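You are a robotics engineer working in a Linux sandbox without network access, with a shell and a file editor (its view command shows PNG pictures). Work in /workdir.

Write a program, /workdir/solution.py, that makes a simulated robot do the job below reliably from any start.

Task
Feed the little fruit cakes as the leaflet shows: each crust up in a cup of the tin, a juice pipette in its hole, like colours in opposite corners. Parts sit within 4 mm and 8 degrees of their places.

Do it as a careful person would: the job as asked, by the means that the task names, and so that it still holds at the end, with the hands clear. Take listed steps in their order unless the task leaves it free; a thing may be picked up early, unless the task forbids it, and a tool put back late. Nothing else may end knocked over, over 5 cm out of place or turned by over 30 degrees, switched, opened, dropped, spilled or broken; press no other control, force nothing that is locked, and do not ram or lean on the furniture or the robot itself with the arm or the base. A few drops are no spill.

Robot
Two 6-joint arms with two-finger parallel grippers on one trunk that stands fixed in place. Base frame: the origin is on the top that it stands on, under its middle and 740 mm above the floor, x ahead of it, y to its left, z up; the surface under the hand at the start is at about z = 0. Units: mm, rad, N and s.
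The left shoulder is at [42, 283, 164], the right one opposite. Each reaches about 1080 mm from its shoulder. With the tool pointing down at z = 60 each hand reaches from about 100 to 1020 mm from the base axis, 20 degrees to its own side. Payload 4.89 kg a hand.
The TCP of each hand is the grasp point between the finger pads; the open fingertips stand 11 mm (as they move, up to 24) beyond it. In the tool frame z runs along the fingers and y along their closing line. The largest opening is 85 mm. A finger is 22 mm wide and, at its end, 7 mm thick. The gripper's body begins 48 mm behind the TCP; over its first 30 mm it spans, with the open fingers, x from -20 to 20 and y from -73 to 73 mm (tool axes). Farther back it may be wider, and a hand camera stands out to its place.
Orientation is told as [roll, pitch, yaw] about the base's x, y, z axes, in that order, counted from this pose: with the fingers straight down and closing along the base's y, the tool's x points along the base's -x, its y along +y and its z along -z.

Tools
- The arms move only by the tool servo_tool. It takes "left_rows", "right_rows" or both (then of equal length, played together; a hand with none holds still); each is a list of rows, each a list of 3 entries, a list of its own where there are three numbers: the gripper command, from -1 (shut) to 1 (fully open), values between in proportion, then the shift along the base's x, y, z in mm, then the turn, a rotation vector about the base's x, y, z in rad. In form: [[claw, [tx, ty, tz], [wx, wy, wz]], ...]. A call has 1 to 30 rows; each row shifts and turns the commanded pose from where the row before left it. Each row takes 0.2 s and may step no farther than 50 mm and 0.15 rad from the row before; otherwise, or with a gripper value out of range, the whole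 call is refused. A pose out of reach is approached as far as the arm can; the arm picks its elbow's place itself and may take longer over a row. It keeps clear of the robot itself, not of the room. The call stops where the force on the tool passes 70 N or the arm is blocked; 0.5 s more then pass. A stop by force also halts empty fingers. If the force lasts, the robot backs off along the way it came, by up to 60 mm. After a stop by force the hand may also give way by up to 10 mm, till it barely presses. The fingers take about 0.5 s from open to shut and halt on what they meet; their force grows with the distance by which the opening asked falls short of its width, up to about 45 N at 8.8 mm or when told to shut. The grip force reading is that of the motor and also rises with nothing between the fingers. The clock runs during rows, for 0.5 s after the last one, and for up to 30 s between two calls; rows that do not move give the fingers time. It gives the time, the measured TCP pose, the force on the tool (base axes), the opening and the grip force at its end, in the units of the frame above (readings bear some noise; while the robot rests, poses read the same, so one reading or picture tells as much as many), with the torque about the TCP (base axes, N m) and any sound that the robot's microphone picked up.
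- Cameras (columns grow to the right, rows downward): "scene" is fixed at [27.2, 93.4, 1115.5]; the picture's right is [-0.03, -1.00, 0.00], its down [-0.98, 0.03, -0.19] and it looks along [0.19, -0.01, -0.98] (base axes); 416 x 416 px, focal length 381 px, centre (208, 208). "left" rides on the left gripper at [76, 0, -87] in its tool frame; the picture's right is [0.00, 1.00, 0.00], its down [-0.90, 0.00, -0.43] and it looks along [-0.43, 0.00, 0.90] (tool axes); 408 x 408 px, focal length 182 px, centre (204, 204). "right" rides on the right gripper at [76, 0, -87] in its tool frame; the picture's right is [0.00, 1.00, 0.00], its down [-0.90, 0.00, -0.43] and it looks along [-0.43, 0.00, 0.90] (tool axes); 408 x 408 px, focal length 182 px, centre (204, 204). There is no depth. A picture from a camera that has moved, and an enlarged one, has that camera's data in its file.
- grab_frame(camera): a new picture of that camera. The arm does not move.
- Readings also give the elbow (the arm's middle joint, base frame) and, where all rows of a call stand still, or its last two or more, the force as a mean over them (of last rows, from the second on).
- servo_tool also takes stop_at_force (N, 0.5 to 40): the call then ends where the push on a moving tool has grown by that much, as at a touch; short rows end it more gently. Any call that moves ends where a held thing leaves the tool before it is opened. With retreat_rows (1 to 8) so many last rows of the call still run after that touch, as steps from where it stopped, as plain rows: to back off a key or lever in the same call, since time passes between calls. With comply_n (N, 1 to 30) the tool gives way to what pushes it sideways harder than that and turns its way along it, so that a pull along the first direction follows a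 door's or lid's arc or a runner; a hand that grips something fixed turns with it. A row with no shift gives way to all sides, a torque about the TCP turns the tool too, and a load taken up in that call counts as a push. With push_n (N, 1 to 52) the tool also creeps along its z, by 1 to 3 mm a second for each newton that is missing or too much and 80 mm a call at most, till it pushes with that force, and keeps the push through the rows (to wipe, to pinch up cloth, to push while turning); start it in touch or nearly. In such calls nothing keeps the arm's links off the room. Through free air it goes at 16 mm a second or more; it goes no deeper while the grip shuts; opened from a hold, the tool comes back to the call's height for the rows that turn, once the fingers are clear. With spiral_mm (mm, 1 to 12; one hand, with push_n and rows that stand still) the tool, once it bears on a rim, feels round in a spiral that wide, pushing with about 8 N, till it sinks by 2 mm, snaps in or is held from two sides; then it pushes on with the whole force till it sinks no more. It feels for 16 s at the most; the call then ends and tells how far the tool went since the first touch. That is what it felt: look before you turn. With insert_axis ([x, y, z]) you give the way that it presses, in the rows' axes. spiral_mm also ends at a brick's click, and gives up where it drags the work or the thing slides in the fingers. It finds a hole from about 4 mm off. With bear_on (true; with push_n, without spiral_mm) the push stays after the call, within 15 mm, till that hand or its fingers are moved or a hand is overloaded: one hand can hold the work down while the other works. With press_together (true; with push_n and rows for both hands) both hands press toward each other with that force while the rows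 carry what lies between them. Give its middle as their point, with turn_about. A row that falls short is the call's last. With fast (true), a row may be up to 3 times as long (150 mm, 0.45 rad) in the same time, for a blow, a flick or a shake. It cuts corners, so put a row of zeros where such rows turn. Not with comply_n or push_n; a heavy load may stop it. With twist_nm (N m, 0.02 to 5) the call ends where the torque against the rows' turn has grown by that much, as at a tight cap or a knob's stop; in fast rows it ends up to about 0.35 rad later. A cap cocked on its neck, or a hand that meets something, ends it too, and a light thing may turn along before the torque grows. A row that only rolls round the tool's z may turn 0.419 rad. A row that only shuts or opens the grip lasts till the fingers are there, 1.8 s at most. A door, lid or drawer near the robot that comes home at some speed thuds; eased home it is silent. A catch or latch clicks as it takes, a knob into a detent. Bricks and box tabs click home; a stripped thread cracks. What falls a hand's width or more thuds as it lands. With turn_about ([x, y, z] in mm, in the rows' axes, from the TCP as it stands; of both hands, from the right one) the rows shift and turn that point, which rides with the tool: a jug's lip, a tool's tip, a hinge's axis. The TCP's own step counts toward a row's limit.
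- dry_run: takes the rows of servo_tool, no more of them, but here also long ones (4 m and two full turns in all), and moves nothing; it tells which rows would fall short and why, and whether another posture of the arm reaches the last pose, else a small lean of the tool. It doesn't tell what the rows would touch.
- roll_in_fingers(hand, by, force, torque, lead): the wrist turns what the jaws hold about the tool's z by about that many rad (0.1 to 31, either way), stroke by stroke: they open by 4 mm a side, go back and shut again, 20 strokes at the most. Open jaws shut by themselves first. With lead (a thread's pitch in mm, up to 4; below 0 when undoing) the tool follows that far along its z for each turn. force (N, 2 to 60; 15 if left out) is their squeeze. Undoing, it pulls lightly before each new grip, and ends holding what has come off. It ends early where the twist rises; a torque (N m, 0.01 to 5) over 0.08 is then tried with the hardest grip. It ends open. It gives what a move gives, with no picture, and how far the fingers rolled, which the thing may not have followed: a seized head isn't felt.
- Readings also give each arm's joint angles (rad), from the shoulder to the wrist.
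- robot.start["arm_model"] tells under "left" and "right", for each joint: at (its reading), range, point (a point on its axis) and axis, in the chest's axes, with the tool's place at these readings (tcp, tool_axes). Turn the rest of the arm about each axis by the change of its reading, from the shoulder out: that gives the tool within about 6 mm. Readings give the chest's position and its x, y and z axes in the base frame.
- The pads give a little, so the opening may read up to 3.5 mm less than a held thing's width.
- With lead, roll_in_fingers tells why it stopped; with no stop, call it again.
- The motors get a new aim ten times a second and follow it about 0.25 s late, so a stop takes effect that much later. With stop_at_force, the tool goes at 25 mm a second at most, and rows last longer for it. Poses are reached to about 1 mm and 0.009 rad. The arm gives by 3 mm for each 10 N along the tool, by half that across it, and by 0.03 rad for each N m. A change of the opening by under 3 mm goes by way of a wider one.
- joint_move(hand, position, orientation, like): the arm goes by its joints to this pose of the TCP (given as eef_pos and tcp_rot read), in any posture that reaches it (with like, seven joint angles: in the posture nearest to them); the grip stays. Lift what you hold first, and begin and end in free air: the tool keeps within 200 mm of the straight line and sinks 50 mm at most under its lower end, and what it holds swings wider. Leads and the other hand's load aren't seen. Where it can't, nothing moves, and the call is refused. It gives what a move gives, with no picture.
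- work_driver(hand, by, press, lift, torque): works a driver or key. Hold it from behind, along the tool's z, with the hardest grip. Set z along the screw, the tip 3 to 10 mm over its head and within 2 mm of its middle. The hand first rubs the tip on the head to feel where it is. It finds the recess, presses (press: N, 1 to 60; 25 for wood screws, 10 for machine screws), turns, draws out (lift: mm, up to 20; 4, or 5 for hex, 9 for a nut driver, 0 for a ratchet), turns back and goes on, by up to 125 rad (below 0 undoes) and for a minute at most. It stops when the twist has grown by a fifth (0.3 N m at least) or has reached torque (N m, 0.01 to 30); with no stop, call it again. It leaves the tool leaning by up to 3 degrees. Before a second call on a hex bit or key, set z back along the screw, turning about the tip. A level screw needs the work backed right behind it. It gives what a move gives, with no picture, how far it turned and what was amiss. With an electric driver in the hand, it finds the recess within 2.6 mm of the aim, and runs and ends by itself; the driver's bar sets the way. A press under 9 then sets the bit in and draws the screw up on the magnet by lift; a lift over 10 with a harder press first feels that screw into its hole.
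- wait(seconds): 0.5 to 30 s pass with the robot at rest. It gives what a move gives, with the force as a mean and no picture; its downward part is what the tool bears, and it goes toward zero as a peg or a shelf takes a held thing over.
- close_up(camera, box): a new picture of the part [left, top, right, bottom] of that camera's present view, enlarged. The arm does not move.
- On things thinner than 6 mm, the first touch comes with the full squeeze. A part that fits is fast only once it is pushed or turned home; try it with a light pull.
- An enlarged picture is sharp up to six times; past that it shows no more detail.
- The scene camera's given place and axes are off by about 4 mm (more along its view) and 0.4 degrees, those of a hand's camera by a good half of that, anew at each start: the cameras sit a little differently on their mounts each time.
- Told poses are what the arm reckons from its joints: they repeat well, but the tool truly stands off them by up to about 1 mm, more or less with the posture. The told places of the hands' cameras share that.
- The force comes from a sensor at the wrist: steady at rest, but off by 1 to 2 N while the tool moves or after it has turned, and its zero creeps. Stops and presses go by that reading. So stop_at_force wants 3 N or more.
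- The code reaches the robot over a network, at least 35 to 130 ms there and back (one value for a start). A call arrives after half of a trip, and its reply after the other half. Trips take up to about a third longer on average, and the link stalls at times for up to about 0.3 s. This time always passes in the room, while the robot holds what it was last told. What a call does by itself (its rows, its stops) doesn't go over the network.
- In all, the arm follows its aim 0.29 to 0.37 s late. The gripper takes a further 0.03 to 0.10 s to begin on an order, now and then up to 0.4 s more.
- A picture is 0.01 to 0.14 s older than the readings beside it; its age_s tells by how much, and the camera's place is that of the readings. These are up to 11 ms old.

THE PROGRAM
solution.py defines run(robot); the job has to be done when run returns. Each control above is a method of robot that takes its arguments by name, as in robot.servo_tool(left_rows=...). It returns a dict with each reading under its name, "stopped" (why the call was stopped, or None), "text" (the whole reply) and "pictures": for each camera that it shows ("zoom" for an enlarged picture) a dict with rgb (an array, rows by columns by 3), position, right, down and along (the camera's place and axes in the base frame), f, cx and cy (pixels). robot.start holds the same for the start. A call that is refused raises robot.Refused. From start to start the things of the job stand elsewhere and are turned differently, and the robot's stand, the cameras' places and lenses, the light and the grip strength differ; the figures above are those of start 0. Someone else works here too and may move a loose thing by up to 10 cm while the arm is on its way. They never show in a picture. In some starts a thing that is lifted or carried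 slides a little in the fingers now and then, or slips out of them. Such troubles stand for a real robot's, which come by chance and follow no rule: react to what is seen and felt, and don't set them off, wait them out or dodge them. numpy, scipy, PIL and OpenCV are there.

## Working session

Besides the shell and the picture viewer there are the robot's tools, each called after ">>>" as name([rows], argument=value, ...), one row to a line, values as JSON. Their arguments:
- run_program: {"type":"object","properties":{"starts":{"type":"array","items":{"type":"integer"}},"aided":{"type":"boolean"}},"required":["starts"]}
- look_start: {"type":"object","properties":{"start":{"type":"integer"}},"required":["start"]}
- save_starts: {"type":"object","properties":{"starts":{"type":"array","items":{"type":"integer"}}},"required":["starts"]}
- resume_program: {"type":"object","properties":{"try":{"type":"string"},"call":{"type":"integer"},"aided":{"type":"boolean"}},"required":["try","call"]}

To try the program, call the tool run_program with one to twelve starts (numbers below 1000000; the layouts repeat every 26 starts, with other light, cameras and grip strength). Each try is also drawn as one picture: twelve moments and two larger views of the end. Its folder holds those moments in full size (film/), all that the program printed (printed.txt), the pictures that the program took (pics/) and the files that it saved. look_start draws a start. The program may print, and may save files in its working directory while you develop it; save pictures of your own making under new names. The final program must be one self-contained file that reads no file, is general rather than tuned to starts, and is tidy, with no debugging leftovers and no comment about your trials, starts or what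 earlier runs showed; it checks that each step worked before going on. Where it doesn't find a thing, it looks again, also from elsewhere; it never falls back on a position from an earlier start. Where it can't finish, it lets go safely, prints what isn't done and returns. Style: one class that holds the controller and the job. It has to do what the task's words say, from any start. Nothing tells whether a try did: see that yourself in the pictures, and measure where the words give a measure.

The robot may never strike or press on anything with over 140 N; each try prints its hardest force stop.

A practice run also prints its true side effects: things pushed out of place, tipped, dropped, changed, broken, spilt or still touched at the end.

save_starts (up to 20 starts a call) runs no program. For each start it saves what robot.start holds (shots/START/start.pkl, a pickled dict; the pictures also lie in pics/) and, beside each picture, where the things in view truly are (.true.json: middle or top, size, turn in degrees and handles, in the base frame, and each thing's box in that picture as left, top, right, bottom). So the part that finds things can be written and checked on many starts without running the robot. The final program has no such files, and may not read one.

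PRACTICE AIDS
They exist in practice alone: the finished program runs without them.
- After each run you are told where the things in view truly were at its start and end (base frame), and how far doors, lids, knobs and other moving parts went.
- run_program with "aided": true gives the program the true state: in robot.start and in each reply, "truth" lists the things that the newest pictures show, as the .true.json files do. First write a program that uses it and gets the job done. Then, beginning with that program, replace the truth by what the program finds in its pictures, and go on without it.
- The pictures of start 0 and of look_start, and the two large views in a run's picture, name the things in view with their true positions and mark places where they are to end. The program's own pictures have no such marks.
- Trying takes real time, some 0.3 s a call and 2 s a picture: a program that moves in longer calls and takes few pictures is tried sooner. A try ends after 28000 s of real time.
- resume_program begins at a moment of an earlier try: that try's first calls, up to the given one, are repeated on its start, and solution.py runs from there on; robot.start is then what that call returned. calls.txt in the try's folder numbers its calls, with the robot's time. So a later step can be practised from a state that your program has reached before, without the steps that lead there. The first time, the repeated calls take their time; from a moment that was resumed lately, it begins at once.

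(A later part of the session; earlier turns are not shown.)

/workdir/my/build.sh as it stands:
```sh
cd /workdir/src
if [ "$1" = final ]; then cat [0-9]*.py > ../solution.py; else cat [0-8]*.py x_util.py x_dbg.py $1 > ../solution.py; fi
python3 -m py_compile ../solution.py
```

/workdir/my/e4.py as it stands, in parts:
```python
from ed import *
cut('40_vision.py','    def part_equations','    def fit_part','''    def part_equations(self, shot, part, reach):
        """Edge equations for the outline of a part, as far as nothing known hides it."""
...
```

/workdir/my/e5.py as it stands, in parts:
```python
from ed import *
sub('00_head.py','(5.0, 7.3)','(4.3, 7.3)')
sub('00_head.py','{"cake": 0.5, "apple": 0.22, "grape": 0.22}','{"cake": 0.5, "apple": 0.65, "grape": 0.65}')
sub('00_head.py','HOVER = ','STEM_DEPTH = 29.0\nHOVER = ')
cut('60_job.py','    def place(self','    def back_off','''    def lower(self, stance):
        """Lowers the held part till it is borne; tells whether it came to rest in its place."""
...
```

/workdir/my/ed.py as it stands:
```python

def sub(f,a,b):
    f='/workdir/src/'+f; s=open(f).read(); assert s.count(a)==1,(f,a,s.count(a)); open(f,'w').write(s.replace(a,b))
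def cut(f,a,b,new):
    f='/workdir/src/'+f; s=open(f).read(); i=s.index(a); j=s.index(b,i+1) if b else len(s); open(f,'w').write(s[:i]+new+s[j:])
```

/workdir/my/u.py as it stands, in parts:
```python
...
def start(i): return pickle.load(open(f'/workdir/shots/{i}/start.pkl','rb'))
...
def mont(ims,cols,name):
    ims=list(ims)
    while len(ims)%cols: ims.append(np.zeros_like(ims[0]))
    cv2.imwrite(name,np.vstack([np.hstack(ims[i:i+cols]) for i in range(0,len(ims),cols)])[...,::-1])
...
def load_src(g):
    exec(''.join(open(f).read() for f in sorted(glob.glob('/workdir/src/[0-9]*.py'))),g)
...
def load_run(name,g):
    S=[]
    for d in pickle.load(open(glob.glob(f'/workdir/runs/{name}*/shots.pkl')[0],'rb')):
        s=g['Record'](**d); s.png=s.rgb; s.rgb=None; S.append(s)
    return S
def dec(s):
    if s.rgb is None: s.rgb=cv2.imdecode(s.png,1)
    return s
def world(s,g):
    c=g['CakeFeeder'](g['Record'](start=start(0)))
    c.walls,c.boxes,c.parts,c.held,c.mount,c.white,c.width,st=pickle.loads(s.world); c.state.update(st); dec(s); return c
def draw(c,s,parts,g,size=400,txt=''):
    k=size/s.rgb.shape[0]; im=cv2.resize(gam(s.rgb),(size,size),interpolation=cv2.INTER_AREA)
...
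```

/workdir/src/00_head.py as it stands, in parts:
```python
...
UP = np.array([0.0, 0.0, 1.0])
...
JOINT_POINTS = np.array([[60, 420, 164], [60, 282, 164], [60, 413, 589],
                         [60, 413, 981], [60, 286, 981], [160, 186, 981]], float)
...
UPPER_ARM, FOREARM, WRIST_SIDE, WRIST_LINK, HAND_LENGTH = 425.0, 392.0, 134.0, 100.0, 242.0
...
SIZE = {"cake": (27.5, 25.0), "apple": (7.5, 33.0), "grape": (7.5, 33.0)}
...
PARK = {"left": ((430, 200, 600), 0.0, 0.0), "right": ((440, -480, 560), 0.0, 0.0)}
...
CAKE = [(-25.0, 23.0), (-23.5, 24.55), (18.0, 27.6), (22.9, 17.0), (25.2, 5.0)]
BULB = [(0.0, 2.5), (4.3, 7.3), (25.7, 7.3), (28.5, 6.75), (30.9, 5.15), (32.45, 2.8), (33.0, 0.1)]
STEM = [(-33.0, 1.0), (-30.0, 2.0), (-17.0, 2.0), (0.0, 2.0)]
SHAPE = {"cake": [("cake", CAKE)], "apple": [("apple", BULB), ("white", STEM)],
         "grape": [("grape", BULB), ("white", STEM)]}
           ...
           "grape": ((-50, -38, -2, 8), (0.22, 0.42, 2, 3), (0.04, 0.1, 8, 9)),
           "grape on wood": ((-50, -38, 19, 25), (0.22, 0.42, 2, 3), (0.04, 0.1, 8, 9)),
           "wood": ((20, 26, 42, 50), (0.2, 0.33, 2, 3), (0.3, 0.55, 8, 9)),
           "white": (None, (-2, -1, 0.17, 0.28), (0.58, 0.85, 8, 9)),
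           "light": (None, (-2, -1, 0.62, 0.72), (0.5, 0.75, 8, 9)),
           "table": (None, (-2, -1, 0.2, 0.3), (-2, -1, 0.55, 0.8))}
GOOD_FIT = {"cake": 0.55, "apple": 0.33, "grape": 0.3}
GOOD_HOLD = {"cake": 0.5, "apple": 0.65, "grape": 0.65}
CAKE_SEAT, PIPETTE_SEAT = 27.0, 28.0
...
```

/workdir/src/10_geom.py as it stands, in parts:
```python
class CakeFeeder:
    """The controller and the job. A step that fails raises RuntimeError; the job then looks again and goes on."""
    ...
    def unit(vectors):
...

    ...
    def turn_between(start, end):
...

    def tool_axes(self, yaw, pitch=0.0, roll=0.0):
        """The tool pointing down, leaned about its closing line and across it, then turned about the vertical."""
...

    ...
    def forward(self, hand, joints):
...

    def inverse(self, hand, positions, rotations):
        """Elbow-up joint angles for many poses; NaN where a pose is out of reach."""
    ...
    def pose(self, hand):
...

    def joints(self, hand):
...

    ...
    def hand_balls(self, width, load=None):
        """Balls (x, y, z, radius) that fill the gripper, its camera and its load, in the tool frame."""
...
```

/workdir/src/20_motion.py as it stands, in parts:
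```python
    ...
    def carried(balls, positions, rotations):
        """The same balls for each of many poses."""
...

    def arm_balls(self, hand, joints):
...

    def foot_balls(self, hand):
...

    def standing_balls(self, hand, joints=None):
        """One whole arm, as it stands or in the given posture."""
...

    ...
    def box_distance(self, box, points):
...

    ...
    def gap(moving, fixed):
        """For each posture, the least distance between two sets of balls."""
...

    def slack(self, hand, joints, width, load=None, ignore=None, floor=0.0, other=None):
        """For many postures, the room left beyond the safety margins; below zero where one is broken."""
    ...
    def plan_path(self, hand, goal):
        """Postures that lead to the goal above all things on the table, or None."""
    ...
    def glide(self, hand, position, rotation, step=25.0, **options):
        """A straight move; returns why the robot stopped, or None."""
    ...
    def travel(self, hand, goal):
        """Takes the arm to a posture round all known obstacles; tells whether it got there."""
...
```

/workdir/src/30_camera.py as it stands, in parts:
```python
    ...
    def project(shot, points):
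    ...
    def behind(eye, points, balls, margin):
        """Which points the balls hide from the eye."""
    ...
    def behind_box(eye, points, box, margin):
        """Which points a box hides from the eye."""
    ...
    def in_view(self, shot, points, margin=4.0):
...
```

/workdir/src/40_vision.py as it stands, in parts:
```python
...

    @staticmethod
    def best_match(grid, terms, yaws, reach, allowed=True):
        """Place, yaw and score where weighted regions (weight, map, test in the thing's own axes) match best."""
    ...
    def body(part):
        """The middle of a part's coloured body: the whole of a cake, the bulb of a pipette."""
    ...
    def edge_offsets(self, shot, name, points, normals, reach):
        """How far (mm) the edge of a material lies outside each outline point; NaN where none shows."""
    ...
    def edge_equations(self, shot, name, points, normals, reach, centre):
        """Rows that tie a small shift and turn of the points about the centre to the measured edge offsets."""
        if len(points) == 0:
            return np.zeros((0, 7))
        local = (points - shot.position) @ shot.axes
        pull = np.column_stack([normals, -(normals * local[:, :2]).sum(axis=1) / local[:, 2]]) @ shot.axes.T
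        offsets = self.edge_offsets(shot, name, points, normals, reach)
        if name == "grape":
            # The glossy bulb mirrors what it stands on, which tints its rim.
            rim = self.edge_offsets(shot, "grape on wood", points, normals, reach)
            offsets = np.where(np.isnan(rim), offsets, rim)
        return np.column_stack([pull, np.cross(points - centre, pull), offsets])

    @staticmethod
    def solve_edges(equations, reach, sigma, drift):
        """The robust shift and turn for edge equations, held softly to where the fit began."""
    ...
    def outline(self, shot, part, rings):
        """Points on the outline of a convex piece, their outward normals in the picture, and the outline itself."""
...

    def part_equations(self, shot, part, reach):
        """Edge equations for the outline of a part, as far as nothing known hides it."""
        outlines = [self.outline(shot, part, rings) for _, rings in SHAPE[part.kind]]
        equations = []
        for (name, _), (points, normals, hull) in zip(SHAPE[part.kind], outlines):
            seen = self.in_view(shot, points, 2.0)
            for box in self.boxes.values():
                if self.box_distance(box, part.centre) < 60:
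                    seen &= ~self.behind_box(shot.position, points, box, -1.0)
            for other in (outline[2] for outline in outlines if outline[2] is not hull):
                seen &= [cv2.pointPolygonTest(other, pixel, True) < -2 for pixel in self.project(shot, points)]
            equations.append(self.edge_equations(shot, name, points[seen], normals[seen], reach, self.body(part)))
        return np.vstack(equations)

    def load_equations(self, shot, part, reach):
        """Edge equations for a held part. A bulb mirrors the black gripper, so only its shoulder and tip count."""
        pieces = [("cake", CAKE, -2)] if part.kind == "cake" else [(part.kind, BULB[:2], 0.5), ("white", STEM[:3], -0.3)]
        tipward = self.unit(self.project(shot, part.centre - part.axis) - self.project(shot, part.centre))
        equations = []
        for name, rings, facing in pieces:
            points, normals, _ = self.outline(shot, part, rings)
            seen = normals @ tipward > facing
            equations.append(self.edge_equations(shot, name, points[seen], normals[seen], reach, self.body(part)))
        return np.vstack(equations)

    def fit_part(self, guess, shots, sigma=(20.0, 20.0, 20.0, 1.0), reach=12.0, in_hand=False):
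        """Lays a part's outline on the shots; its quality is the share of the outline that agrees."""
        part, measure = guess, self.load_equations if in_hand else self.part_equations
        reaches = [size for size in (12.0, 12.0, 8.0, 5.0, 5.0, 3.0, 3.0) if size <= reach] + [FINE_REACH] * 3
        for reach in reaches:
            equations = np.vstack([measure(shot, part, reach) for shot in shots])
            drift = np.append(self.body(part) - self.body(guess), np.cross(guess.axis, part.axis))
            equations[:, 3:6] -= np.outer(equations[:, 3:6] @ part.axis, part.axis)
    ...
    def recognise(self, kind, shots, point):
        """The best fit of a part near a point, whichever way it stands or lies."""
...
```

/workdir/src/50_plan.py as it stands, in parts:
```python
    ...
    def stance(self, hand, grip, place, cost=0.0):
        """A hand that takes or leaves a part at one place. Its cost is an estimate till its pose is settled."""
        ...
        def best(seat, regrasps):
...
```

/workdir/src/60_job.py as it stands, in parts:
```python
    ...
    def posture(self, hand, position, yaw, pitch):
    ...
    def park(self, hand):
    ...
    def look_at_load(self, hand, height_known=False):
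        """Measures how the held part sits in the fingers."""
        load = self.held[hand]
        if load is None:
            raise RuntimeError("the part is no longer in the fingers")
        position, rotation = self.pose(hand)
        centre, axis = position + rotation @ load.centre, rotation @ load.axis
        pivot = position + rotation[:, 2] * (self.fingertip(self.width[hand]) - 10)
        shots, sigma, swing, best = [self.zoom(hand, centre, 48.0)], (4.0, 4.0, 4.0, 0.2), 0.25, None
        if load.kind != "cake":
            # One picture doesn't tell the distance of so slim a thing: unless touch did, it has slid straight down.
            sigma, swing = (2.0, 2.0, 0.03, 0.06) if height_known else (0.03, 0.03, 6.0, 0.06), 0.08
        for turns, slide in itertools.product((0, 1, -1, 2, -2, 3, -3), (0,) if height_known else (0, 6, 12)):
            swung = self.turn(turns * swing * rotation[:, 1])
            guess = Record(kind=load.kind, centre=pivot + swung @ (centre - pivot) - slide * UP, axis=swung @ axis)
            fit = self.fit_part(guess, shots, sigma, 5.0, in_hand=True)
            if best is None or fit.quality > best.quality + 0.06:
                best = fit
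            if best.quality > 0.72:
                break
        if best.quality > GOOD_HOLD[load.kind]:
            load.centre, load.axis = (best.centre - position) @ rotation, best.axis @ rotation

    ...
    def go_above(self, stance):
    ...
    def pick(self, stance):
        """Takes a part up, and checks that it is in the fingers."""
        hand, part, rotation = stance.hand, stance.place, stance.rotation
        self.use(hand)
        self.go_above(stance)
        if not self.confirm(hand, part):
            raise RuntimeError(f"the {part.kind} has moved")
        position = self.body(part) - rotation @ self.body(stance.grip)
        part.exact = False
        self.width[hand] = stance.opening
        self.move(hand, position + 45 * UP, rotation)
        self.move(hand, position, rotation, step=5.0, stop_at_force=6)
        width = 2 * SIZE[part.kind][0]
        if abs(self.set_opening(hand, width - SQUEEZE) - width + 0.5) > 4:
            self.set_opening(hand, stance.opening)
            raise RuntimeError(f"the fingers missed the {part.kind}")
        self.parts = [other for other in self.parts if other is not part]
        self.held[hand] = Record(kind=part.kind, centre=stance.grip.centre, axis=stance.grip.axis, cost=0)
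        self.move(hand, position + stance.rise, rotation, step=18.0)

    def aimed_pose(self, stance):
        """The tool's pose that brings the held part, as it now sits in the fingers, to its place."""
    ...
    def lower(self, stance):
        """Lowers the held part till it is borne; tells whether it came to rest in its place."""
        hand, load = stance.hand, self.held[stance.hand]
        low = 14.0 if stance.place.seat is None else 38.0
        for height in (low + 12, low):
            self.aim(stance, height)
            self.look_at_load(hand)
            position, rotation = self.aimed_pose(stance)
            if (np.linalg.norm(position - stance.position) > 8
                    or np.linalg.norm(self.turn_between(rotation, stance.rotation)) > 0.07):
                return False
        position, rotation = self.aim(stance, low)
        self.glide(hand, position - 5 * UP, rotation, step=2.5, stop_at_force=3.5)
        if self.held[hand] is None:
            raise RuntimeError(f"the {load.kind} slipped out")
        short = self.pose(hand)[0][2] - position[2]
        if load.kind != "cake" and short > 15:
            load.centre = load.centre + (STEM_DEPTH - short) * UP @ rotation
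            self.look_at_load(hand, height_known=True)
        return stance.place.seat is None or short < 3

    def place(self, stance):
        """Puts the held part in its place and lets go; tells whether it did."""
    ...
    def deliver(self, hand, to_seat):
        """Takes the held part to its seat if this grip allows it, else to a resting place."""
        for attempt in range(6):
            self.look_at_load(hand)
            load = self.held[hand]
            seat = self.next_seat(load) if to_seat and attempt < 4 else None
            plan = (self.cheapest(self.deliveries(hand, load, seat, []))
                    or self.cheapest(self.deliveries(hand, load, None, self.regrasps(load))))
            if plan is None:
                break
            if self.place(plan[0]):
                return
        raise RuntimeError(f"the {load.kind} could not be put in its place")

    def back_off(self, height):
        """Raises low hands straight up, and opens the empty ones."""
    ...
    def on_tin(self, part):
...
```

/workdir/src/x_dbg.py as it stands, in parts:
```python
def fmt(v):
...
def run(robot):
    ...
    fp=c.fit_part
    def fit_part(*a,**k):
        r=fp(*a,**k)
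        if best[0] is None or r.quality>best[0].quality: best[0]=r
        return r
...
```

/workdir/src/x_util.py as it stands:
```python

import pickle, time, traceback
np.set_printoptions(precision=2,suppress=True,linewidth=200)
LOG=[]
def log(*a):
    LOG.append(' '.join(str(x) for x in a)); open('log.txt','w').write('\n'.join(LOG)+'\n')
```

```bash
cd /workdir/my; cat > e7.py <<'E'
from ed import *
cut('40_vision.py','''        offsets = self.edge_offsets(shot, name, points, normals, reach)''','''    @staticmethod
    def solve_edges''','''        return np.column_stack([pull, np.cross(points - centre, pull),
                                self.edge_offsets(shot, name, points, normals, reach)])

''')
cut('40_vision.py','    def part_equations','    def fit_part','''    def part_equations(self, shot, part, reach):
        """Edge equations for the outline of a part, as far as nothing known hides it."""
        outlines = [self.outline(shot, part, rings) for _, rings in SHAPE[part.kind]]
        others = np.reshape([[*self.body(other), SIZE[other.kind][0]] for other in self.parts if other.exact
                             and np.linalg.norm(self.body(other) - self.body(part)) > 1.5 * SIZE[part.kind][0]], (-1, 4))
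        equations = []
        for (name, _), (points, normals, hull) in zip(SHAPE[part.kind], outlines):
            seen = self.in_view(shot, points, 2.0) & ~self.behind(shot.position, points, others, 0.0)
            for box in self.boxes.values():
                if self.box_distance(box, part.centre) < 60:
                    seen &= ~self.behind_box(shot.position, points, box, -1.0)
            for other in (outline[2] for outline in outlines if outline[2] is not hull):
                seen &= [cv2.pointPolygonTest(other, pixel, True) < -2 for pixel in self.project(shot, points)]
            colour = "grape with sheen" if name == "grape" and not self.on_tin(part) else name
            equations.append(self.edge_equations(shot, colour, points[seen], normals[seen], reach, self.body(part)))
        return np.vstack(equations)

    def load_equations(self, shot, part, reach):
        """Edge equations for a held part. A bulb mirrors the black gripper, so of a pipette the stem's ends count."""
        if part.kind == "cake":
            return self.edge_equations(shot, "cake", *self.outline(shot, part, CAKE)[:2], reach, part.centre)
        root = self.project(shot, part.centre)
        tipward = self.unit(self.project(shot, part.centre - part.axis) - root)
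        points, normals, _ = self.outline(shot, part, STEM[:2])
        tip = np.resize(np.flatnonzero(normals @ tipward > 0), 36)
        rim, outward, _ = self.outline(shot, part, BULB[:2])
        aside = np.abs((self.project(shot, rim) - root) @ [tipward[1], -tipward[0]]) + 1e3 * (outward @ tipward < 0)
        neck = np.resize(np.argsort(aside)[:3], 30)
        return self.edge_equations(shot, "white", np.vstack([points[tip], rim[neck]]),
                                   np.vstack([normals[tip], -outward[neck]]), reach, self.body(part))

''')
sub('00_head.py','grape on wood','grape with sheen')
sub('00_head.py','(-17.0, 2.0), ','')
sub('60_job.py','        return stance.place.seat is None or short < 3','        return stance.place.seat is None or short < (4 if load.kind == "cake" else 12)')
E
python3 e7.py; cat > v2.py <<'E'
from u import *
import re,sys
load_src(globals()); G=globals(); exec(open('../src/x_dbg.py').read()); ims=[]
for run_ in sys.argv[1:]:
    S={s.n:s for s in load_run(run_,G)}; prev=None; k=0
    for l in open(glob.glob(f'../runs/{run_}*/log.txt')[0]):
        if ' pick ' in l and prev: prev=None; print(); k=0
        m=re.match(r'#(\d+) .*look_at_load.*(apple|grape)\(.*true \[(.*)\] tilt (\d+)',l)
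        if not m: continue
        k+=1
        if k>5: continue
        s=S[int(m[1])]; c=world(s,G); t=np.array(m[3].split(),float); h=s.camera; c.zoom=lambda *a:s
        if prev is None: prev=c.held[h]
        c.held[h]=prev; q=[]; fp=c.fit_part
        def f(*a,**k): r=fp(*a,**k); q.append(r.quality); return r
        c.fit_part=f; c.look_at_load(h); p,R=c.pose(h)
        print(m[1],'%.1f %.1f %.1f'%(*prev.centre-t,),'a%.2f'%prev.axis[0],'q%.2f'%max(q),len(q),end=' | ')
        if max(q)<0.8: ims.append(draw(c,s,[Record(kind=m[2],centre=p+R@prev.centre,axis=R@prev.axis)],G,816,'%.2f'%max(q))[230:430,320:490])
mont(ims[:28],7,'/tmp/a.png')
E
python3 v2.py 011_start26 011_start9 011_start41 011_start32 011_start36 010_start35
```

```text
186 -0.5 -0.1 -1.2 a-0.02 q1.00 1 | 190 0.0 0.1 -2.7 a-0.02 q0.99 1 | 192 -0.0 -0.1 -2.1 a-0.02 q0.94 1 | 
208 -0.1 0.5 -2.2 a-0.01 q0.99 1 | 213 -0.4 -0.0 -1.5 a-0.01 q0.98 1 | 215 -0.1 -0.3 -1.7 a-0.01 q0.95 1 | 
231 -0.3 0.0 -1.2 a-0.02 q0.99 1 | 236 -0.0 0.6 -1.9 a-0.02 q0.96 1 | 239 -0.1 -0.4 -1.7 a-0.02 q0.94 1 | 
257 0.4 -0.1 -1.6 a-0.02 q0.99 1 | 262 -0.4 -0.0 -0.9 a-0.02 q0.83 4 | 265 -0.2 -0.3 -1.0 a-0.02 q0.82 4 | 267 -0.7 0.2 -1.4 a-0.02 q0.86 1 | 270 -0.4 -0.5 -0.5 a-0.02 q0.80 4 | 161 1.0 0.2 -2.8 a-0.02 q0.99 1 | 165 0.8 -0.0 -2.7 a-0.01 q0.65 21 | 167 0.8 0.1 -2.6 a-0.01 q0.58 21 | 170 0.7 0.1 -3.9 a-0.02 q0.89 1 | 173 1.7 0.2 -4.3 a-0.01 q0.70 21 | 
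191 -0.1 -0.3 -2.9 a-0.01 q0.99 1 | 196 0.9 -0.1 -2.4 a-0.01 q1.00 1 | 199 0.7 -0.2 -2.3 a-0.01 q0.99 1 | 
216 -0.4 0.2 -1.2 a-0.03 q0.99 1 | 221 -0.4 -0.4 -1.5 a-0.03 q0.99 1 | 224 -0.2 -0.6 -1.8 a-0.03 q0.98 1 | 
242 0.8 -0.5 -3.4 a-0.03 q1.00 1 | 247 -0.0 -0.0 -2.9 a-0.00 q0.72 21 | 249 0.4 -0.5 -3.2 a-0.03 q0.79 1 | 253 0.6 0.5 -3.8 a-0.03 q0.68 21 | 255 0.5 0.1 -3.6 a-0.03 q0.87 1 | 175 -0.1 -0.5 -2.0 a0.01 q0.73 21 | 179 0.6 0.9 -3.9 a-0.05 q0.78 2 | 182 0.1 -0.1 -3.1 a0.02 q0.74 21 | 185 -0.2 0.6 -3.1 a0.02 q0.66 21 | 189 0.6 -0.1 -3.0 a-0.05 q1.00 1 | 
209 -0.1 -0.5 -1.8 a-0.03 q1.00 1 | 213 -0.3 -0.6 -2.7 a-0.03 q0.98 1 | 215 0.4 -0.2 -1.6 a-0.03 q0.84 1 | 
231 -0.7 0.6 -1.2 a-0.26 q0.61 21 | 236 -1.0 0.3 -2.5 a-0.29 q1.00 1 | 239 -0.7 0.3 -2.3 a-0.30 q1.00 1 | 
257 0.3 -0.2 -2.0 a-0.03 q0.99 1 | 261 -1.2 -0.5 -1.1 a0.04 q0.68 21 | 263 -1.4 -0.1 -0.3 a0.04 q0.63 21 | 265 0.3 -0.9 -1.0 a-0.03 q0.74 1 | 270 -0.4 -0.6 -0.8 a-0.03 q0.48 21 | 140 0.5 1.2 -1.9 a-0.01 q1.00 1 | 144 -0.2 0.7 -2.8 a0.06 q0.66 21 | 147 0.2 0.7 -2.5 a0.06 q0.65 21 | 
165 -1.1 -0.6 -1.6 a0.00 q0.32 21 | 169 -5.6 -1.6 1.0 a0.29 q0.70 21 | 171 -7.8 -2.9 0.9 a0.38 q0.80 13 | 
187 -0.3 -0.6 -0.9 a-0.05 q0.99 1 | 191 0.3 -0.6 -1.1 a-0.05 q0.99 1 | 193 -0.1 -0.1 -0.9 a-0.05 q0.99 1 | 
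209 1.5 0.6 -2.6 a-0.03 q1.00 1 | 214 1.3 0.2 -2.1 a-0.02 q0.99 1 | 216 0.8 -0.4 -2.5 a-0.03 q0.92 1 | 184 1.8 0.2 -2.8 a-0.01 q1.00 1 | 188 1.7 -0.4 -2.0 a-0.01 q0.99 1 | 190 1.2 0.5 -1.9 a-0.01 q0.98 1 | 
206 0.9 0.0 -2.3 a-0.02 q1.00 1 | 211 1.6 0.2 -2.7 a-0.02 q0.98 1 | 214 1.7 -0.2 -1.6 a-0.02 q0.98 1 | 
231 1.1 0.0 -2.2 a-0.03 q0.99 1 | 235 0.9 0.2 -1.7 a-0.03 q0.99 1 | 237 0.8 0.1 -1.7 a-0.03 q0.98 1 | 
253 1.0 1.2 -1.2 a-0.03 q0.99 1 | 257 0.6 0.9 -1.2 a-0.02 q0.83 1 | 260 0.8 0.8 -1.8 a-0.02 q0.65 21 | 137 -0.3 0.1 -2.4 a-0.02 q1.00 1 | 139 0.6 0.8 -2.1 a-0.02 q0.98 1 | 142 -0.0 -0.3 -2.3 a-0.02 q0.99 1 | 170 -0.0 -0.1 -2.1 a-0.02 q1.00 1 | 172 0.2 0.1 -1.7 a-0.02 q1.00 1 | 
403 -0.2 -0.4 -1.1 a-0.01 q0.99 1 | 405 1.2 -0.3 -3.2 a-0.02 q0.67 21 | 408 1.1 0.5 -3.0 a-0.00 q0.99 1 | 436 0.1 -0.5 -1.7 a-0.01 q1.00 1 | 438 0.6 0.4 -1.8 a-0.00 q0.99 1 | 
```

View /tmp/a.png

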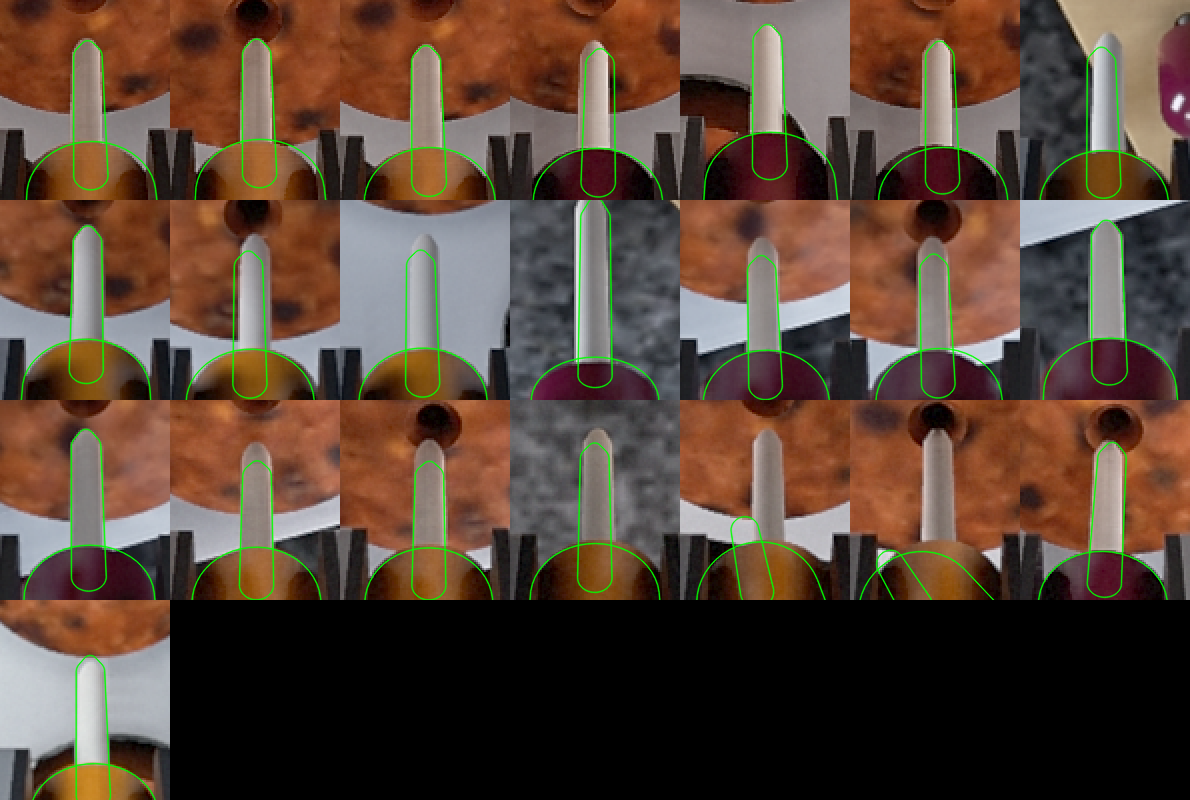

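```bash
cd /workdir/my; cat > v4.py <<'E'
from u import *
load_src(globals()); G=globals(); ims=[]; exec(open('../src/x_dbg.py').read())
S={s.n:s for s in load_run('010_start35',G)}
for a,b,p in ((390,392,[344,177,8]),(518,520,[233,24,8])):
    c=world(S[b],G); Z=[dec(S[a]),S[b]]; f=c.recognise('apple',Z,np.array(p,float)); print(fmt(f))
    for s in Z:
        im=draw(c,s,[f],G,1224); u=c.project(s,f.centre+6*f.axis)*3
        ims.append(cv2.getRectSubPix(im,(560,560),tuple(map(float,u))))
mont(ims,2,'/tmp/a.png')
E
python3 v4.py
```

```text
apple(354.2 174.5 7.5|-1.00 0.05 0.00 q0.63)
apple(227.5 5.8 7.8|0.36 0.93 0.00 q0.81)
```

View /tmp/a.png

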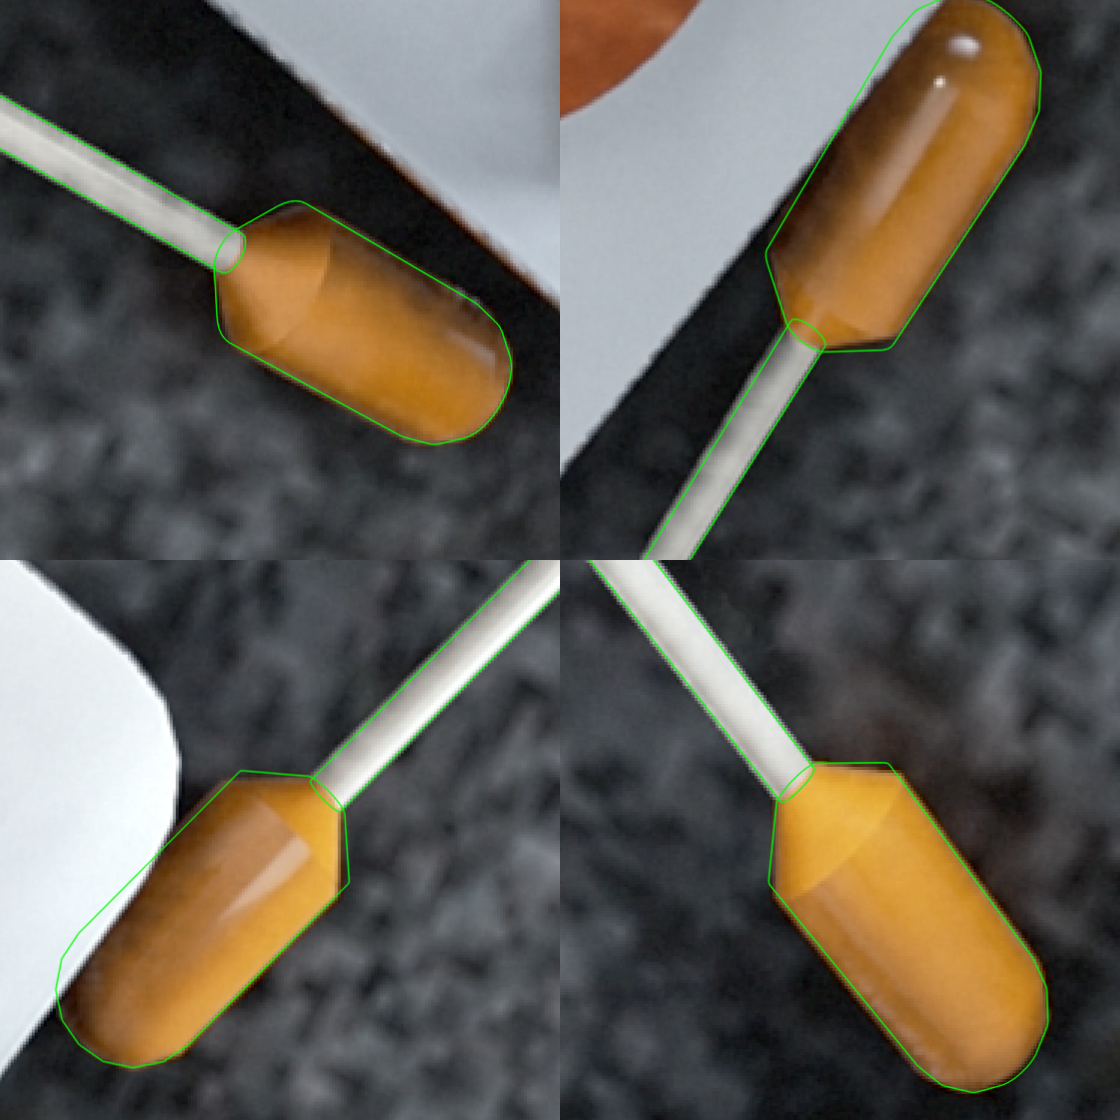

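```bash
cd /workdir/my; cat > e8.py <<'E'
from ed import *
sub('00_head.py','[(0.0, 2.5), (4.3, 7.3), (25.7, 7.3), (28.5, 6.75), (30.9, 5.15)','[(0.0, 2.2), (6.0, 7.4), (25.6, 7.4), (28.4, 6.85), (30.8, 5.25)')
sub('00_head.py','''           "light":''','''           "pale": (None, (-2, -1, 0.25, 0.62), None),
           "light":''')
sub('40_vision.py','self.edge_equations(shot, "white", np.vstack([points[tip]','self.edge_equations(shot, "pale", np.vstack([points[tip]')
sub('00_head.py','"apple": 0.65, "grape": 0.65}','"apple": 0.72, "grape": 0.72}')
sub('60_job.py','if best.quality > 0.72:','if best.quality > GOOD_HOLD[load.kind] + 0.15:')
sub('60_job.py','''            self.look_at_load(hand)
            load = self.held[hand]
''','')
sub('60_job.py','''        for attempt in range(6):
''','''        load = self.held[hand]
        for attempt in range(6):
''')
sub('60_job.py','''        self.go_above(stance)
        if place.seat is not None:
''','''        self.go_above(stance)
        if self.held[hand] is None:
            raise RuntimeError(f"the {place.kind} slipped out")
        if place.seat is not None:
''')
sub('60_job.py','''            self.look_at_load(hand)
            position, rotation = self.aimed_pose(stance)''','''            if load.kind == "cake" or stance.place.seat is not None:
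                self.look_at_load(hand)
            position, rotation = self.aimed_pose(stance)''')
E
python3 e8.py; sed -i 's/if k>5: continue/if k>5 or world(S[int(m[1])],G).pose("left")[0][2]>158:\n            prev=prev or world(S[int(m[1])],G).held["left"]; continue/; s/max(q)<0.8/max(q)<0.9/' v2.py; python3 v2.py 011_start26 011_start9 011_start41 011_start32 011_start36 010_start35; cat > ../src/h1.py <<'E'
def hook(c):
    def go():
        p,R=c.pose('left'); log(p,c.joints('left'))
        rows=[[0.7,[0,0,-15.],[0,0,0]]]*6
        r=c.robot.dry_run(left_rows=rows); log(r['text'],r.keys())
        for k in range(4):
            c.glide('left',p-[0,0,16*(k+1)],R); log(c.pose('left')[0],c.joints('left'),c.inverse('left',p-[0,0,16*(k+1)],R),c.state['text'].split('chest axes')[1][50:])
    c.run=go
E
bash build.sh h1.py
```

```text
190 -0.2 0.1 -0.9 a-0.00 q1.00 1 | 192 -0.3 -0.2 -0.4 a-0.00 q0.99 1 | 
213 -0.7 -0.0 0.2 a0.00 q0.99 1 | 215 -0.4 -0.4 0.0 a0.00 q1.00 1 | 
236 -0.3 0.5 -0.1 a-0.00 q0.99 1 | 239 -0.4 -0.4 -0.0 a-0.00 q0.99 1 | 
262 -0.4 -0.1 0.5 a-0.01 q0.99 1 | 265 -0.0 -0.4 0.1 a-0.00 q0.99 1 | 270 -0.1 -0.6 0.2 a-0.00 q0.99 1 | 165 0.5 -0.1 -0.7 a-0.00 q0.99 1 | 167 0.4 0.1 -1.0 a-0.00 q0.99 1 | 173 1.0 0.2 -1.7 a-0.00 q0.99 1 | 
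196 0.6 -0.1 -0.6 a0.00 q0.99 1 | 199 0.3 -0.1 -0.5 a0.01 q0.99 1 | 
221 -0.7 -0.4 0.3 a-0.01 q0.99 1 | 224 -0.5 -0.7 -0.0 a-0.01 q0.99 1 | 
247 0.2 -0.3 -1.5 a-0.01 q0.99 1 | 253 0.4 0.4 -1.6 a-0.01 q0.98 1 | 179 0.4 1.0 -2.1 a-0.03 q0.99 1 | 182 0.9 0.2 -1.9 a-0.03 q0.99 1 | 189 0.3 -0.1 -1.2 a-0.03 q1.00 1 | 
213 -0.5 -0.7 -1.0 a-0.01 q0.99 1 | 215 0.2 -0.2 0.1 a-0.01 q1.00 1 | 
236 -1.0 0.3 -1.9 a-0.28 q0.99 1 | 239 -0.7 0.3 -1.7 a-0.29 q0.99 1 | 
261 0.2 -0.5 -0.9 a-0.01 q1.00 1 | 263 -0.0 -0.1 -0.6 a-0.01 q0.98 1 | 270 -0.2 -0.6 -0.1 a-0.01 q0.99 1 | 144 0.0 0.7 -0.9 a0.00 q1.00 1 | 147 0.5 0.7 0.1 a-0.00 q1.00 1 | 
169 -0.9 -0.4 -0.7 a-0.02 q0.99 1 | 171 -1.1 -0.4 -0.7 a-0.02 q0.99 1 | 
191 0.0 -0.6 0.8 a-0.03 q0.99 1 | 193 -0.3 -0.1 0.9 a-0.03 q0.99 1 | 
214 1.0 0.2 -0.3 a-0.01 q0.99 1 | 216 0.5 -0.5 -0.7 a-0.01 q0.99 1 | 188 1.4 -0.4 -0.3 a0.01 q1.00 1 | 190 0.9 0.5 -0.2 a0.00 q1.00 1 | 
211 1.4 0.2 -0.9 a-0.01 q0.99 1 | 214 1.4 -0.2 0.1 a-0.01 q0.99 1 | 
235 0.6 0.2 0.2 a-0.01 q0.99 1 | 237 0.5 0.1 0.2 a-0.01 q0.99 1 | 
257 0.4 0.8 0.6 a-0.01 q0.99 1 | 260 0.6 0.7 0.1 a-0.01 q1.00 1 | 142 -0.3 -0.3 -0.7 a0.00 q0.99 1 | 
408 0.7 0.5 -1.2 a0.01 q0.98 1 | Traceback (most recent call last):
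  File "/workdir/my/v2.py", line 20, in <module>
    mont(ims[:28],7,'/tmp/a.png')
    ~~~~^^^^^^^^^^^^^^^^^^^^^^^^^
  File "/workdir/my/u.py", line 20, in mont
    cv2.imwrite(name,np.vstack([np.hstack(ims[i:i+cols]) for i in range(0,len(ims),cols)])[...,::-1])
                     ~~~~~~~~~^^^^^^^^^^^^^^^^^^^^^^^^^^^^^^^^^^^^^^^^^^^^^^^^^^^^^^^^^^^^
    return _nx.concatenate(arrs, 0, dtype=dtype, casting=casting)
           ~~~~~~~~~~~~~~~^^^^^^^^^^^^^^^^^^^^^^^^^^^^^^^^^^^^^^^
ValueError: need at least one array to concatenate
```

>>> resume_program(try="011_start29", call=93, aided=true)

```text
start 29: the program ran to its end; ended at 167 s after 8 calls; force stops 0; side effects: none; picture: runs/013_start29/film.png
truly, at the start (base frame, mm): four cup tin middle [286.0, 25.0, 14.0], turned -92.0 degrees; little fruit cake middle [182.0, 342.0, 33.0], turned 119.0 degrees; little fruit cake middle [131.0, 205.0, 43.0], turned -6.0 degrees; little fruit cake middle [-2.0, 255.0, 25.0], turned -72.0 degrees; apple juice pipette middle [264.0, -124.0, 37.0], turned -69.0 degrees; little fruit cake middle [267.0, 315.0, 25.0], turned 88.0 degrees; grape juice pipette middle [223.0, -141.0, 37.0], turned -69.0 degrees; cake feeding leaflet middle [530.0, 123.0, 133.0], turned -101.0 degrees
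truly, at the end (base frame, mm): four cup tin middle [286.0, 25.0, 14.0], turned -92.0 degrees; little fruit cake middle [182.0, 342.0, 33.0], turned 119.0 degrees; apple juice pipette middle [140.0, -172.0, 37.0], turned -69.0 degrees; little fruit cake middle [330.0, 66.0, 27.0], turned 54.0 degrees; grape juice pipette middle [182.0, -156.0, 37.0], turned -69.0 degrees; little fruit cake middle [-2.0, 255.0, 25.0], turned -72.0 degrees; apple juice pipette middle [264.0, -124.0, 37.0], turned -69.0 degrees; little fruit cake middle [328.0, -19.0, 27.0], turned 42.0 degrees; grape juice pipette middle [223.0, -141.0, 37.0], turned -69.0 degrees; cooling board middle [127.0, 242.0, 9.0], turned -110.0 degrees; cake feeding leaflet middle [530.0, 123.0, 133.0], turned -101.0 degrees
```

```bash
cd /workdir; cat runs/013_start29/log.txt | cut -c1-400
```

```text
[211.6 351.2 168.8] [ 0.07 -0.64  2.44  1.5   1.89 -1.36]
every row is in reach dict_keys(['stopped', 'text', 'every row is in reach', 'truth', 'pictures'])
[211.9 351.1 153.3] [ 0.07 -0.62  2.47  1.55  1.89 -1.36] [[ 0.07 -0.63  2.47  1.55  1.89 -1.36]] 0]]
[211.2 351.1 136.7] [ 0.07 -0.61  2.51  1.6   1.89 -1.36] [[ 0.07 -0.61  2.51  1.6   1.89 -1.36]] 0]]
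[211.6 351.1 120.9] [ 0.07 -0.58  2.54  1.66  1.89 -1.36] [[ 0.07 -0.58  2.54  1.66  1.89 -1.36]] 0]]
[211.6 351.1 104.5] [ 0.07 -0.56  2.58  1.72  1.89 -1.36] [[ 0.07 -0.56  2.58  1.72  1.89 -1.36]] 0]]
cpu 0.018070958000000026
```

```bash
cd /workdir/my; cat > ../src/h1.py <<'E'
def hook(c):
    def go():
        p,R=c.pose('left'); rise=UP-R[:,1]*R[2,1]; rise*=(142-33.4)/rise[2]; t=p-rise; log(p,t)
        for g in (t+45*UP,t):
            r=c.robot.dry_run(left_rows=[[0.7,list(map(float,g-p)),[0,0,0]]]); log(r['text'])
        for k in range(2):
            c.width['left']=75; c.glide('left',t+45*UP,R); log(c.pose('left')[0],c.turn_between(R,c.pose('left')[1]),c.joints('left'),c.inverse('left',t+45*UP,R),c.state['text'].split('chest axes')[1][50:])
    c.run=go
E
bash build.sh h1.py
```

```text
(no output)
```

>>> resume_program(try="011_start29", call=93, aided=true)

```text
start 29: the program ran to its end; ended at 164 s after 7 calls; force stops 0; side effects: none; picture: runs/014_start29/film.png
truly, at the start (base frame, mm): four cup tin middle [286.0, 25.0, 14.0], turned -92.0 degrees; little fruit cake middle [182.0, 342.0, 33.0], turned 119.0 degrees; little fruit cake middle [131.0, 205.0, 43.0], turned -6.0 degrees; little fruit cake middle [-2.0, 255.0, 25.0], turned -72.0 degrees; apple juice pipette middle [264.0, -124.0, 37.0], turned -69.0 degrees; little fruit cake middle [267.0, 315.0, 25.0], turned 88.0 degrees; grape juice pipette middle [223.0, -141.0, 37.0], turned -69.0 degrees; cake feeding leaflet middle [530.0, 123.0, 133.0], turned -101.0 degrees
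truly, at the end (base frame, mm): four cup tin middle [286.0, 25.0, 14.0], turned -92.0 degrees; little fruit cake middle [182.0, 342.0, 33.0], turned 119.0 degrees; apple juice pipette middle [140.0, -172.0, 37.0], turned -69.0 degrees; little fruit cake middle [330.0, 66.0, 27.0], turned 54.0 degrees; grape juice pipette middle [182.0, -156.0, 37.0], turned -69.0 degrees; little fruit cake middle [-2.0, 255.0, 25.0], turned -72.0 degrees; apple juice pipette middle [264.0, -124.0, 37.0], turned -69.0 degrees; little fruit cake middle [328.0, -19.0, 27.0], turned 42.0 degrees; grape juice pipette middle [223.0, -141.0, 37.0], turned -69.0 degrees; cooling board middle [127.0, 242.0, 9.0], turned -110.0 degrees; cake feeding leaflet middle [530.0, 123.0, 133.0], turned -101.0 degrees
```

```bash
cd /workdir; cat runs/014_start29/log.txt | cut -c1-400
```

```text
[211.8 351.1 168.8] [186.98 347.59  60.2 ]
left hand would fall short: row 1 (row 1: the arm would meet the robot's body; short by 14.0 mm and 0.0 rad; no clear posture reaches the last pose from here; it does with the tool turned by [-0.017, 0.244, 0.087] rad about the base axes)
left hand would fall short: row 1 (row 1: the arm would meet the robot's body; short by 5.0 mm and 0.0 rad; no clear posture reaches the last pose from here; it does with the tool turned by [-0.017, 0.244, 0.087] rad about the base axes)
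[192.3 348.2 119.2] [0. 0. 0.] [ 0.09 -0.65  2.57  1.61  1.88 -1.33] [[ 0.09 -0.64  2.6   1.65  1.88 -1.33]] 0]]
[186.2 348.5 105.3] [0. 0. 0.] [ 0.09 -0.65  2.61  1.65  1.88 -1.33] [[ 0.09 -0.64  2.6   1.65  1.88 -1.33]] 0]]
cpu 0.012462957999999968
```

```bash
cd /workdir/my; cat > ../src/h1.py <<'E'
def hook(c):
    def go():
        c.back_off(430); c.park('right'); c.travel('left',c.posture('left',(400,250,430),0,0)); c.boxes={}; c.walls=Record(back=2000,left=2000)
        rs=np.random.default_rng(1); out=[]
        while len(out)<500:
            p=rs.uniform([-60,-350,15],[420,680,170]); R=c.tool_axes(rs.uniform(-3.14,3.14),rs.uniform(-1,1),rs.uniform(-.3,.3)); q=c.inverse('left',p,R)[0]
            if not 0<c.slack('left',q,75.)[0]: continue
            if c.slack('left',q,75.,floor=-500)[0]>30: continue
            qs=c.inverse('left',p+np.outer([30,60,90,120],UP),np.array([R]*4))
            if not (c.slack('left',qs,75.)>0).all(): continue
            path=c.plan_path('left',qs[-1])
            if path is None: continue
            n=27//(len(path)-1); Q=np.vstack([np.linspace(a,b,n+1)[1:] for a,b in zip(path,path[1:])]+[q])
            chain=[c.pose('left')]+list(zip(*c.forward('left',Q)))
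            rows=[[0.75,list(map(float,b[0]-a[0])),list(map(float,c.turn_between(a[1],b[1])))] for a,b in zip(chain,chain[1:])]
            try: out.append((Q,c.robot.dry_run(left_rows=rows)['text']))
            except c.robot.Refused as e: log(e)
        pickle.dump(out,open('dry.pkl','wb'))
    c.run=go
E
bash build.sh h1.py
```

```text
(no output)
```

>>> run_program(starts=[29], aided=true)

```text
start 29: the program ran to its end; ended at 157 s after 504 calls; force stops 0; side effects: none; picture: runs/015_start29/film.png
truly, at the start (base frame, mm): four cup tin middle [286.0, 25.0, 14.0], turned -92.0 degrees; little fruit cake middle [182.0, 342.0, 33.0], turned 119.0 degrees; little fruit cake middle [131.0, 205.0, 43.0], turned -6.0 degrees; little fruit cake middle [-2.0, 255.0, 25.0], turned -72.0 degrees; apple juice pipette middle [264.0, -124.0, 37.0], turned -69.0 degrees; little fruit cake middle [267.0, 315.0, 25.0], turned 88.0 degrees; grape juice pipette middle [223.0, -141.0, 37.0], turned -69.0 degrees; cake feeding leaflet middle [530.0, 123.0, 133.0], turned -101.0 degrees
truly, at the end (base frame, mm): four cup tin middle [286.0, 25.0, 14.0], turned -92.0 degrees; little fruit cake middle [182.0, 342.0, 33.0], turned 119.0 degrees; apple juice pipette middle [140.0, -172.0, 37.0], turned -69.0 degrees; little fruit cake middle [131.0, 205.0, 43.0], turned -6.0 degrees; grape juice pipette middle [182.0, -156.0, 37.0], turned -69.0 degrees; little fruit cake middle [-2.0, 255.0, 25.0], turned -72.0 degrees; apple juice pipette middle [264.0, -124.0, 37.0], turned -69.0 degrees; little fruit cake middle [267.0, 315.0, 25.0], turned 88.0 degrees; grape juice pipette middle [223.0, -141.0, 37.0], turned -69.0 degrees;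 cake feeding leaflet middle [530.0, 123.0, 133.0], turned -101.0 degrees
```

```bash
cd /workdir/my; cat > d1.py <<'E'
from u import *
import re,collections
load_src(globals())
O=pickle.load(open('../runs/015_start29/dry.pkl','rb'))
c=CakeFeeder(Record(start=start(3))); c.state['right_joint angles']=np.insert(c.posture('right',*PARK['right']),2,0)
print(len(O),sum('every' in t for _,t in O), collections.Counter(m for _,t in O for m in re.findall(r'row \d+: ([^;]*)',t)))
def terms(q):
    P,R=c.forward('left',q); g=c.carried(c.hand_balls(75.),P,R); a=c.arm_balls('left',q); L=c.link_index
    whole=np.concatenate([g,a[:,L>=1]],1); wrist=np.concatenate([g,a[:,L>=5]],1)
    return np.array([c.gap(whole,c.trunk_balls),c.gap(whole,c.standing_balls('right')),c.gap(wrist,c.foot_balls('left')),c.gap(wrist,a[:,L<=1]),c.gap(wrist,a[:,(L==2)|(L==3)]),c.gap(g,a[:,L==4]),np.linalg.norm((P-HAND_LENGTH*R[:,:,2]-JOINT_POINTS[0])[:,:2],axis=1)]).T
k=0
for Q,t in O:
    if 'every' in t: continue
    rows=[int(x) for x in re.findall(r'\d+',t.split('(')[0])]; r=rows[0]
    T=terms(np.linspace(Q[max(r-2,0)],Q[r-1],6)).min(0)
    k+=1
    if k<45: print(rows[0]-len(Q),rows[-1]-len(Q),re.findall(r'short by ([\d.]+)',t)[:1],'body' in t,T.round().astype(int),c.forward('left',Q[r-1])[0][0].round())
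T=np.array([terms(Q[-1])[0] for Q,t in O if 'every' in t]); print(np.sort(T,0)[[0,2,5,10,20]].round())
E
python3 d1.py
```

```text
500 466 Counter({"the arm would meet the robot's body": 30, 'the arm would meet the other arm': 4})
-4 -1 ['25.0'] False [ 25  50 476 456 257  93 634] [   6. -151.  237.]
0 0 ['56.0'] True [ 52 316  68  21  34  83 305] [-40. 306. 129.]
0 0 ['33.0'] True [133 328  83  25  38 130 234] [ 23. 229. 109.]
0 0 ['59.0'] True [153 257 100  16  28 137 228] [191. 566. 141.]
0 0 ['41.0'] True [143 294  16  27  71  66 296] [148. 327.  44.]
0 0 ['24.0'] True [173 318  26  43  73  50 289] [191. 354.  55.]
0 0 ['26.0'] True [ 28 213 104  24  39 141 197] [240. 498. 163.]
-1 -1 ['12.0'] False [ 66  35 449 400 258 135 559] [  40. -122.  217.]
0 0 ['61.0'] True [160 290  42  19  68  32 291] [146. 334. 143.]
0 0 ['98.0'] True [110 302  14  21  82  46 282] [155. 507.  91.]
0 0 ['69.0'] True [144 406  84  25  38 121 208] [-36. 245.  84.]
0 0 ['55.0'] True [143 269  28  41  35  43 266] [119. 559.  29.]
0 0 ['65.0'] True [ 67 233 128  23  46 164 247] [319. 375.  73.]
0 0 ['33.0'] True [182 310  30  44  57  27 282] [ 82. 572.  48.]
0 0 ['36.0'] True [ 96 267  86  21  36 138 292] [-36. 262. 141.]
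-3 0 ['24.0'] False [ 39  39 458 435 258  64 631] [  38. -142.  254.]
0 0 ['27.0'] True [ 13 309 134  17  31 158 180] [272. 308. 165.]
0 0 ['99.0'] True [ 15 250  95  24  37 149 230] [283. 379.  73.]
0 0 ['71.0'] True [185 262 101  27  40 145 214] [182. 614.  78.]
0 0 ['120.0'] True [107 345  11  26  67  68 272] [190. 439.  57.]
0 0 ['5.0'] True [164 401  74  20  43  69 204] [201. 383. 168.]
0 0 ['41.0'] True [191 349  49  20  72  89 206] [156. 313. 136.]
0 0 ['39.0'] True [130 359  96  29  42 131 208] [102. 214. 104.]
0 0 ['70.0'] True [ 57 289 118  19  34 152 262] [269. 329. 107.]
0 0 ['65.0'] True [ 75 345  76  24  37  84 225] [224. 378.  91.]
0 0 ['13.0'] True [178 290  30  41  86  47 291] [109. 561.  80.]
0 0 ['4.0'] True [192 270  69  22  23 101 227] [ 58. 616.  68.]
0 0 ['86.0'] True [ 45 294  22  27  26  40 241] [176. 506.  63.]
0 0 ['56.0'] True [ 71 263  71  20  33 113 266] [213. 408. 141.]
0 0 ['118.0'] True [102 348   9  24  43  30 248] [185. 463.  67.]
0 0 ['63.0'] True [221 333  57  23  35  87 324] [201. 474. 118.]
0 0 ['108.0'] True [104 387  29  20  44  85 259] [ 11. 291.  27.]
0 0 ['64.0'] True [149 329  94  27  39 139 323] [230. 302. 113.]
-1 -1 ['18.0'] False [ 31  26 423 364 258 152 554] [  9. -84. 250.]
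[[  8.  25.  24.  17.  21.  12. 176.]
 [  9.  26.  31.  18.  22.  12. 183.]
 [ 10.  27.  33.  19.  22.  17. 190.]
 [ 12.  28.  39.  20.  24.  22. 195.]
 [ 13.  31.  58.  23.  29.  25. 205.]]
```

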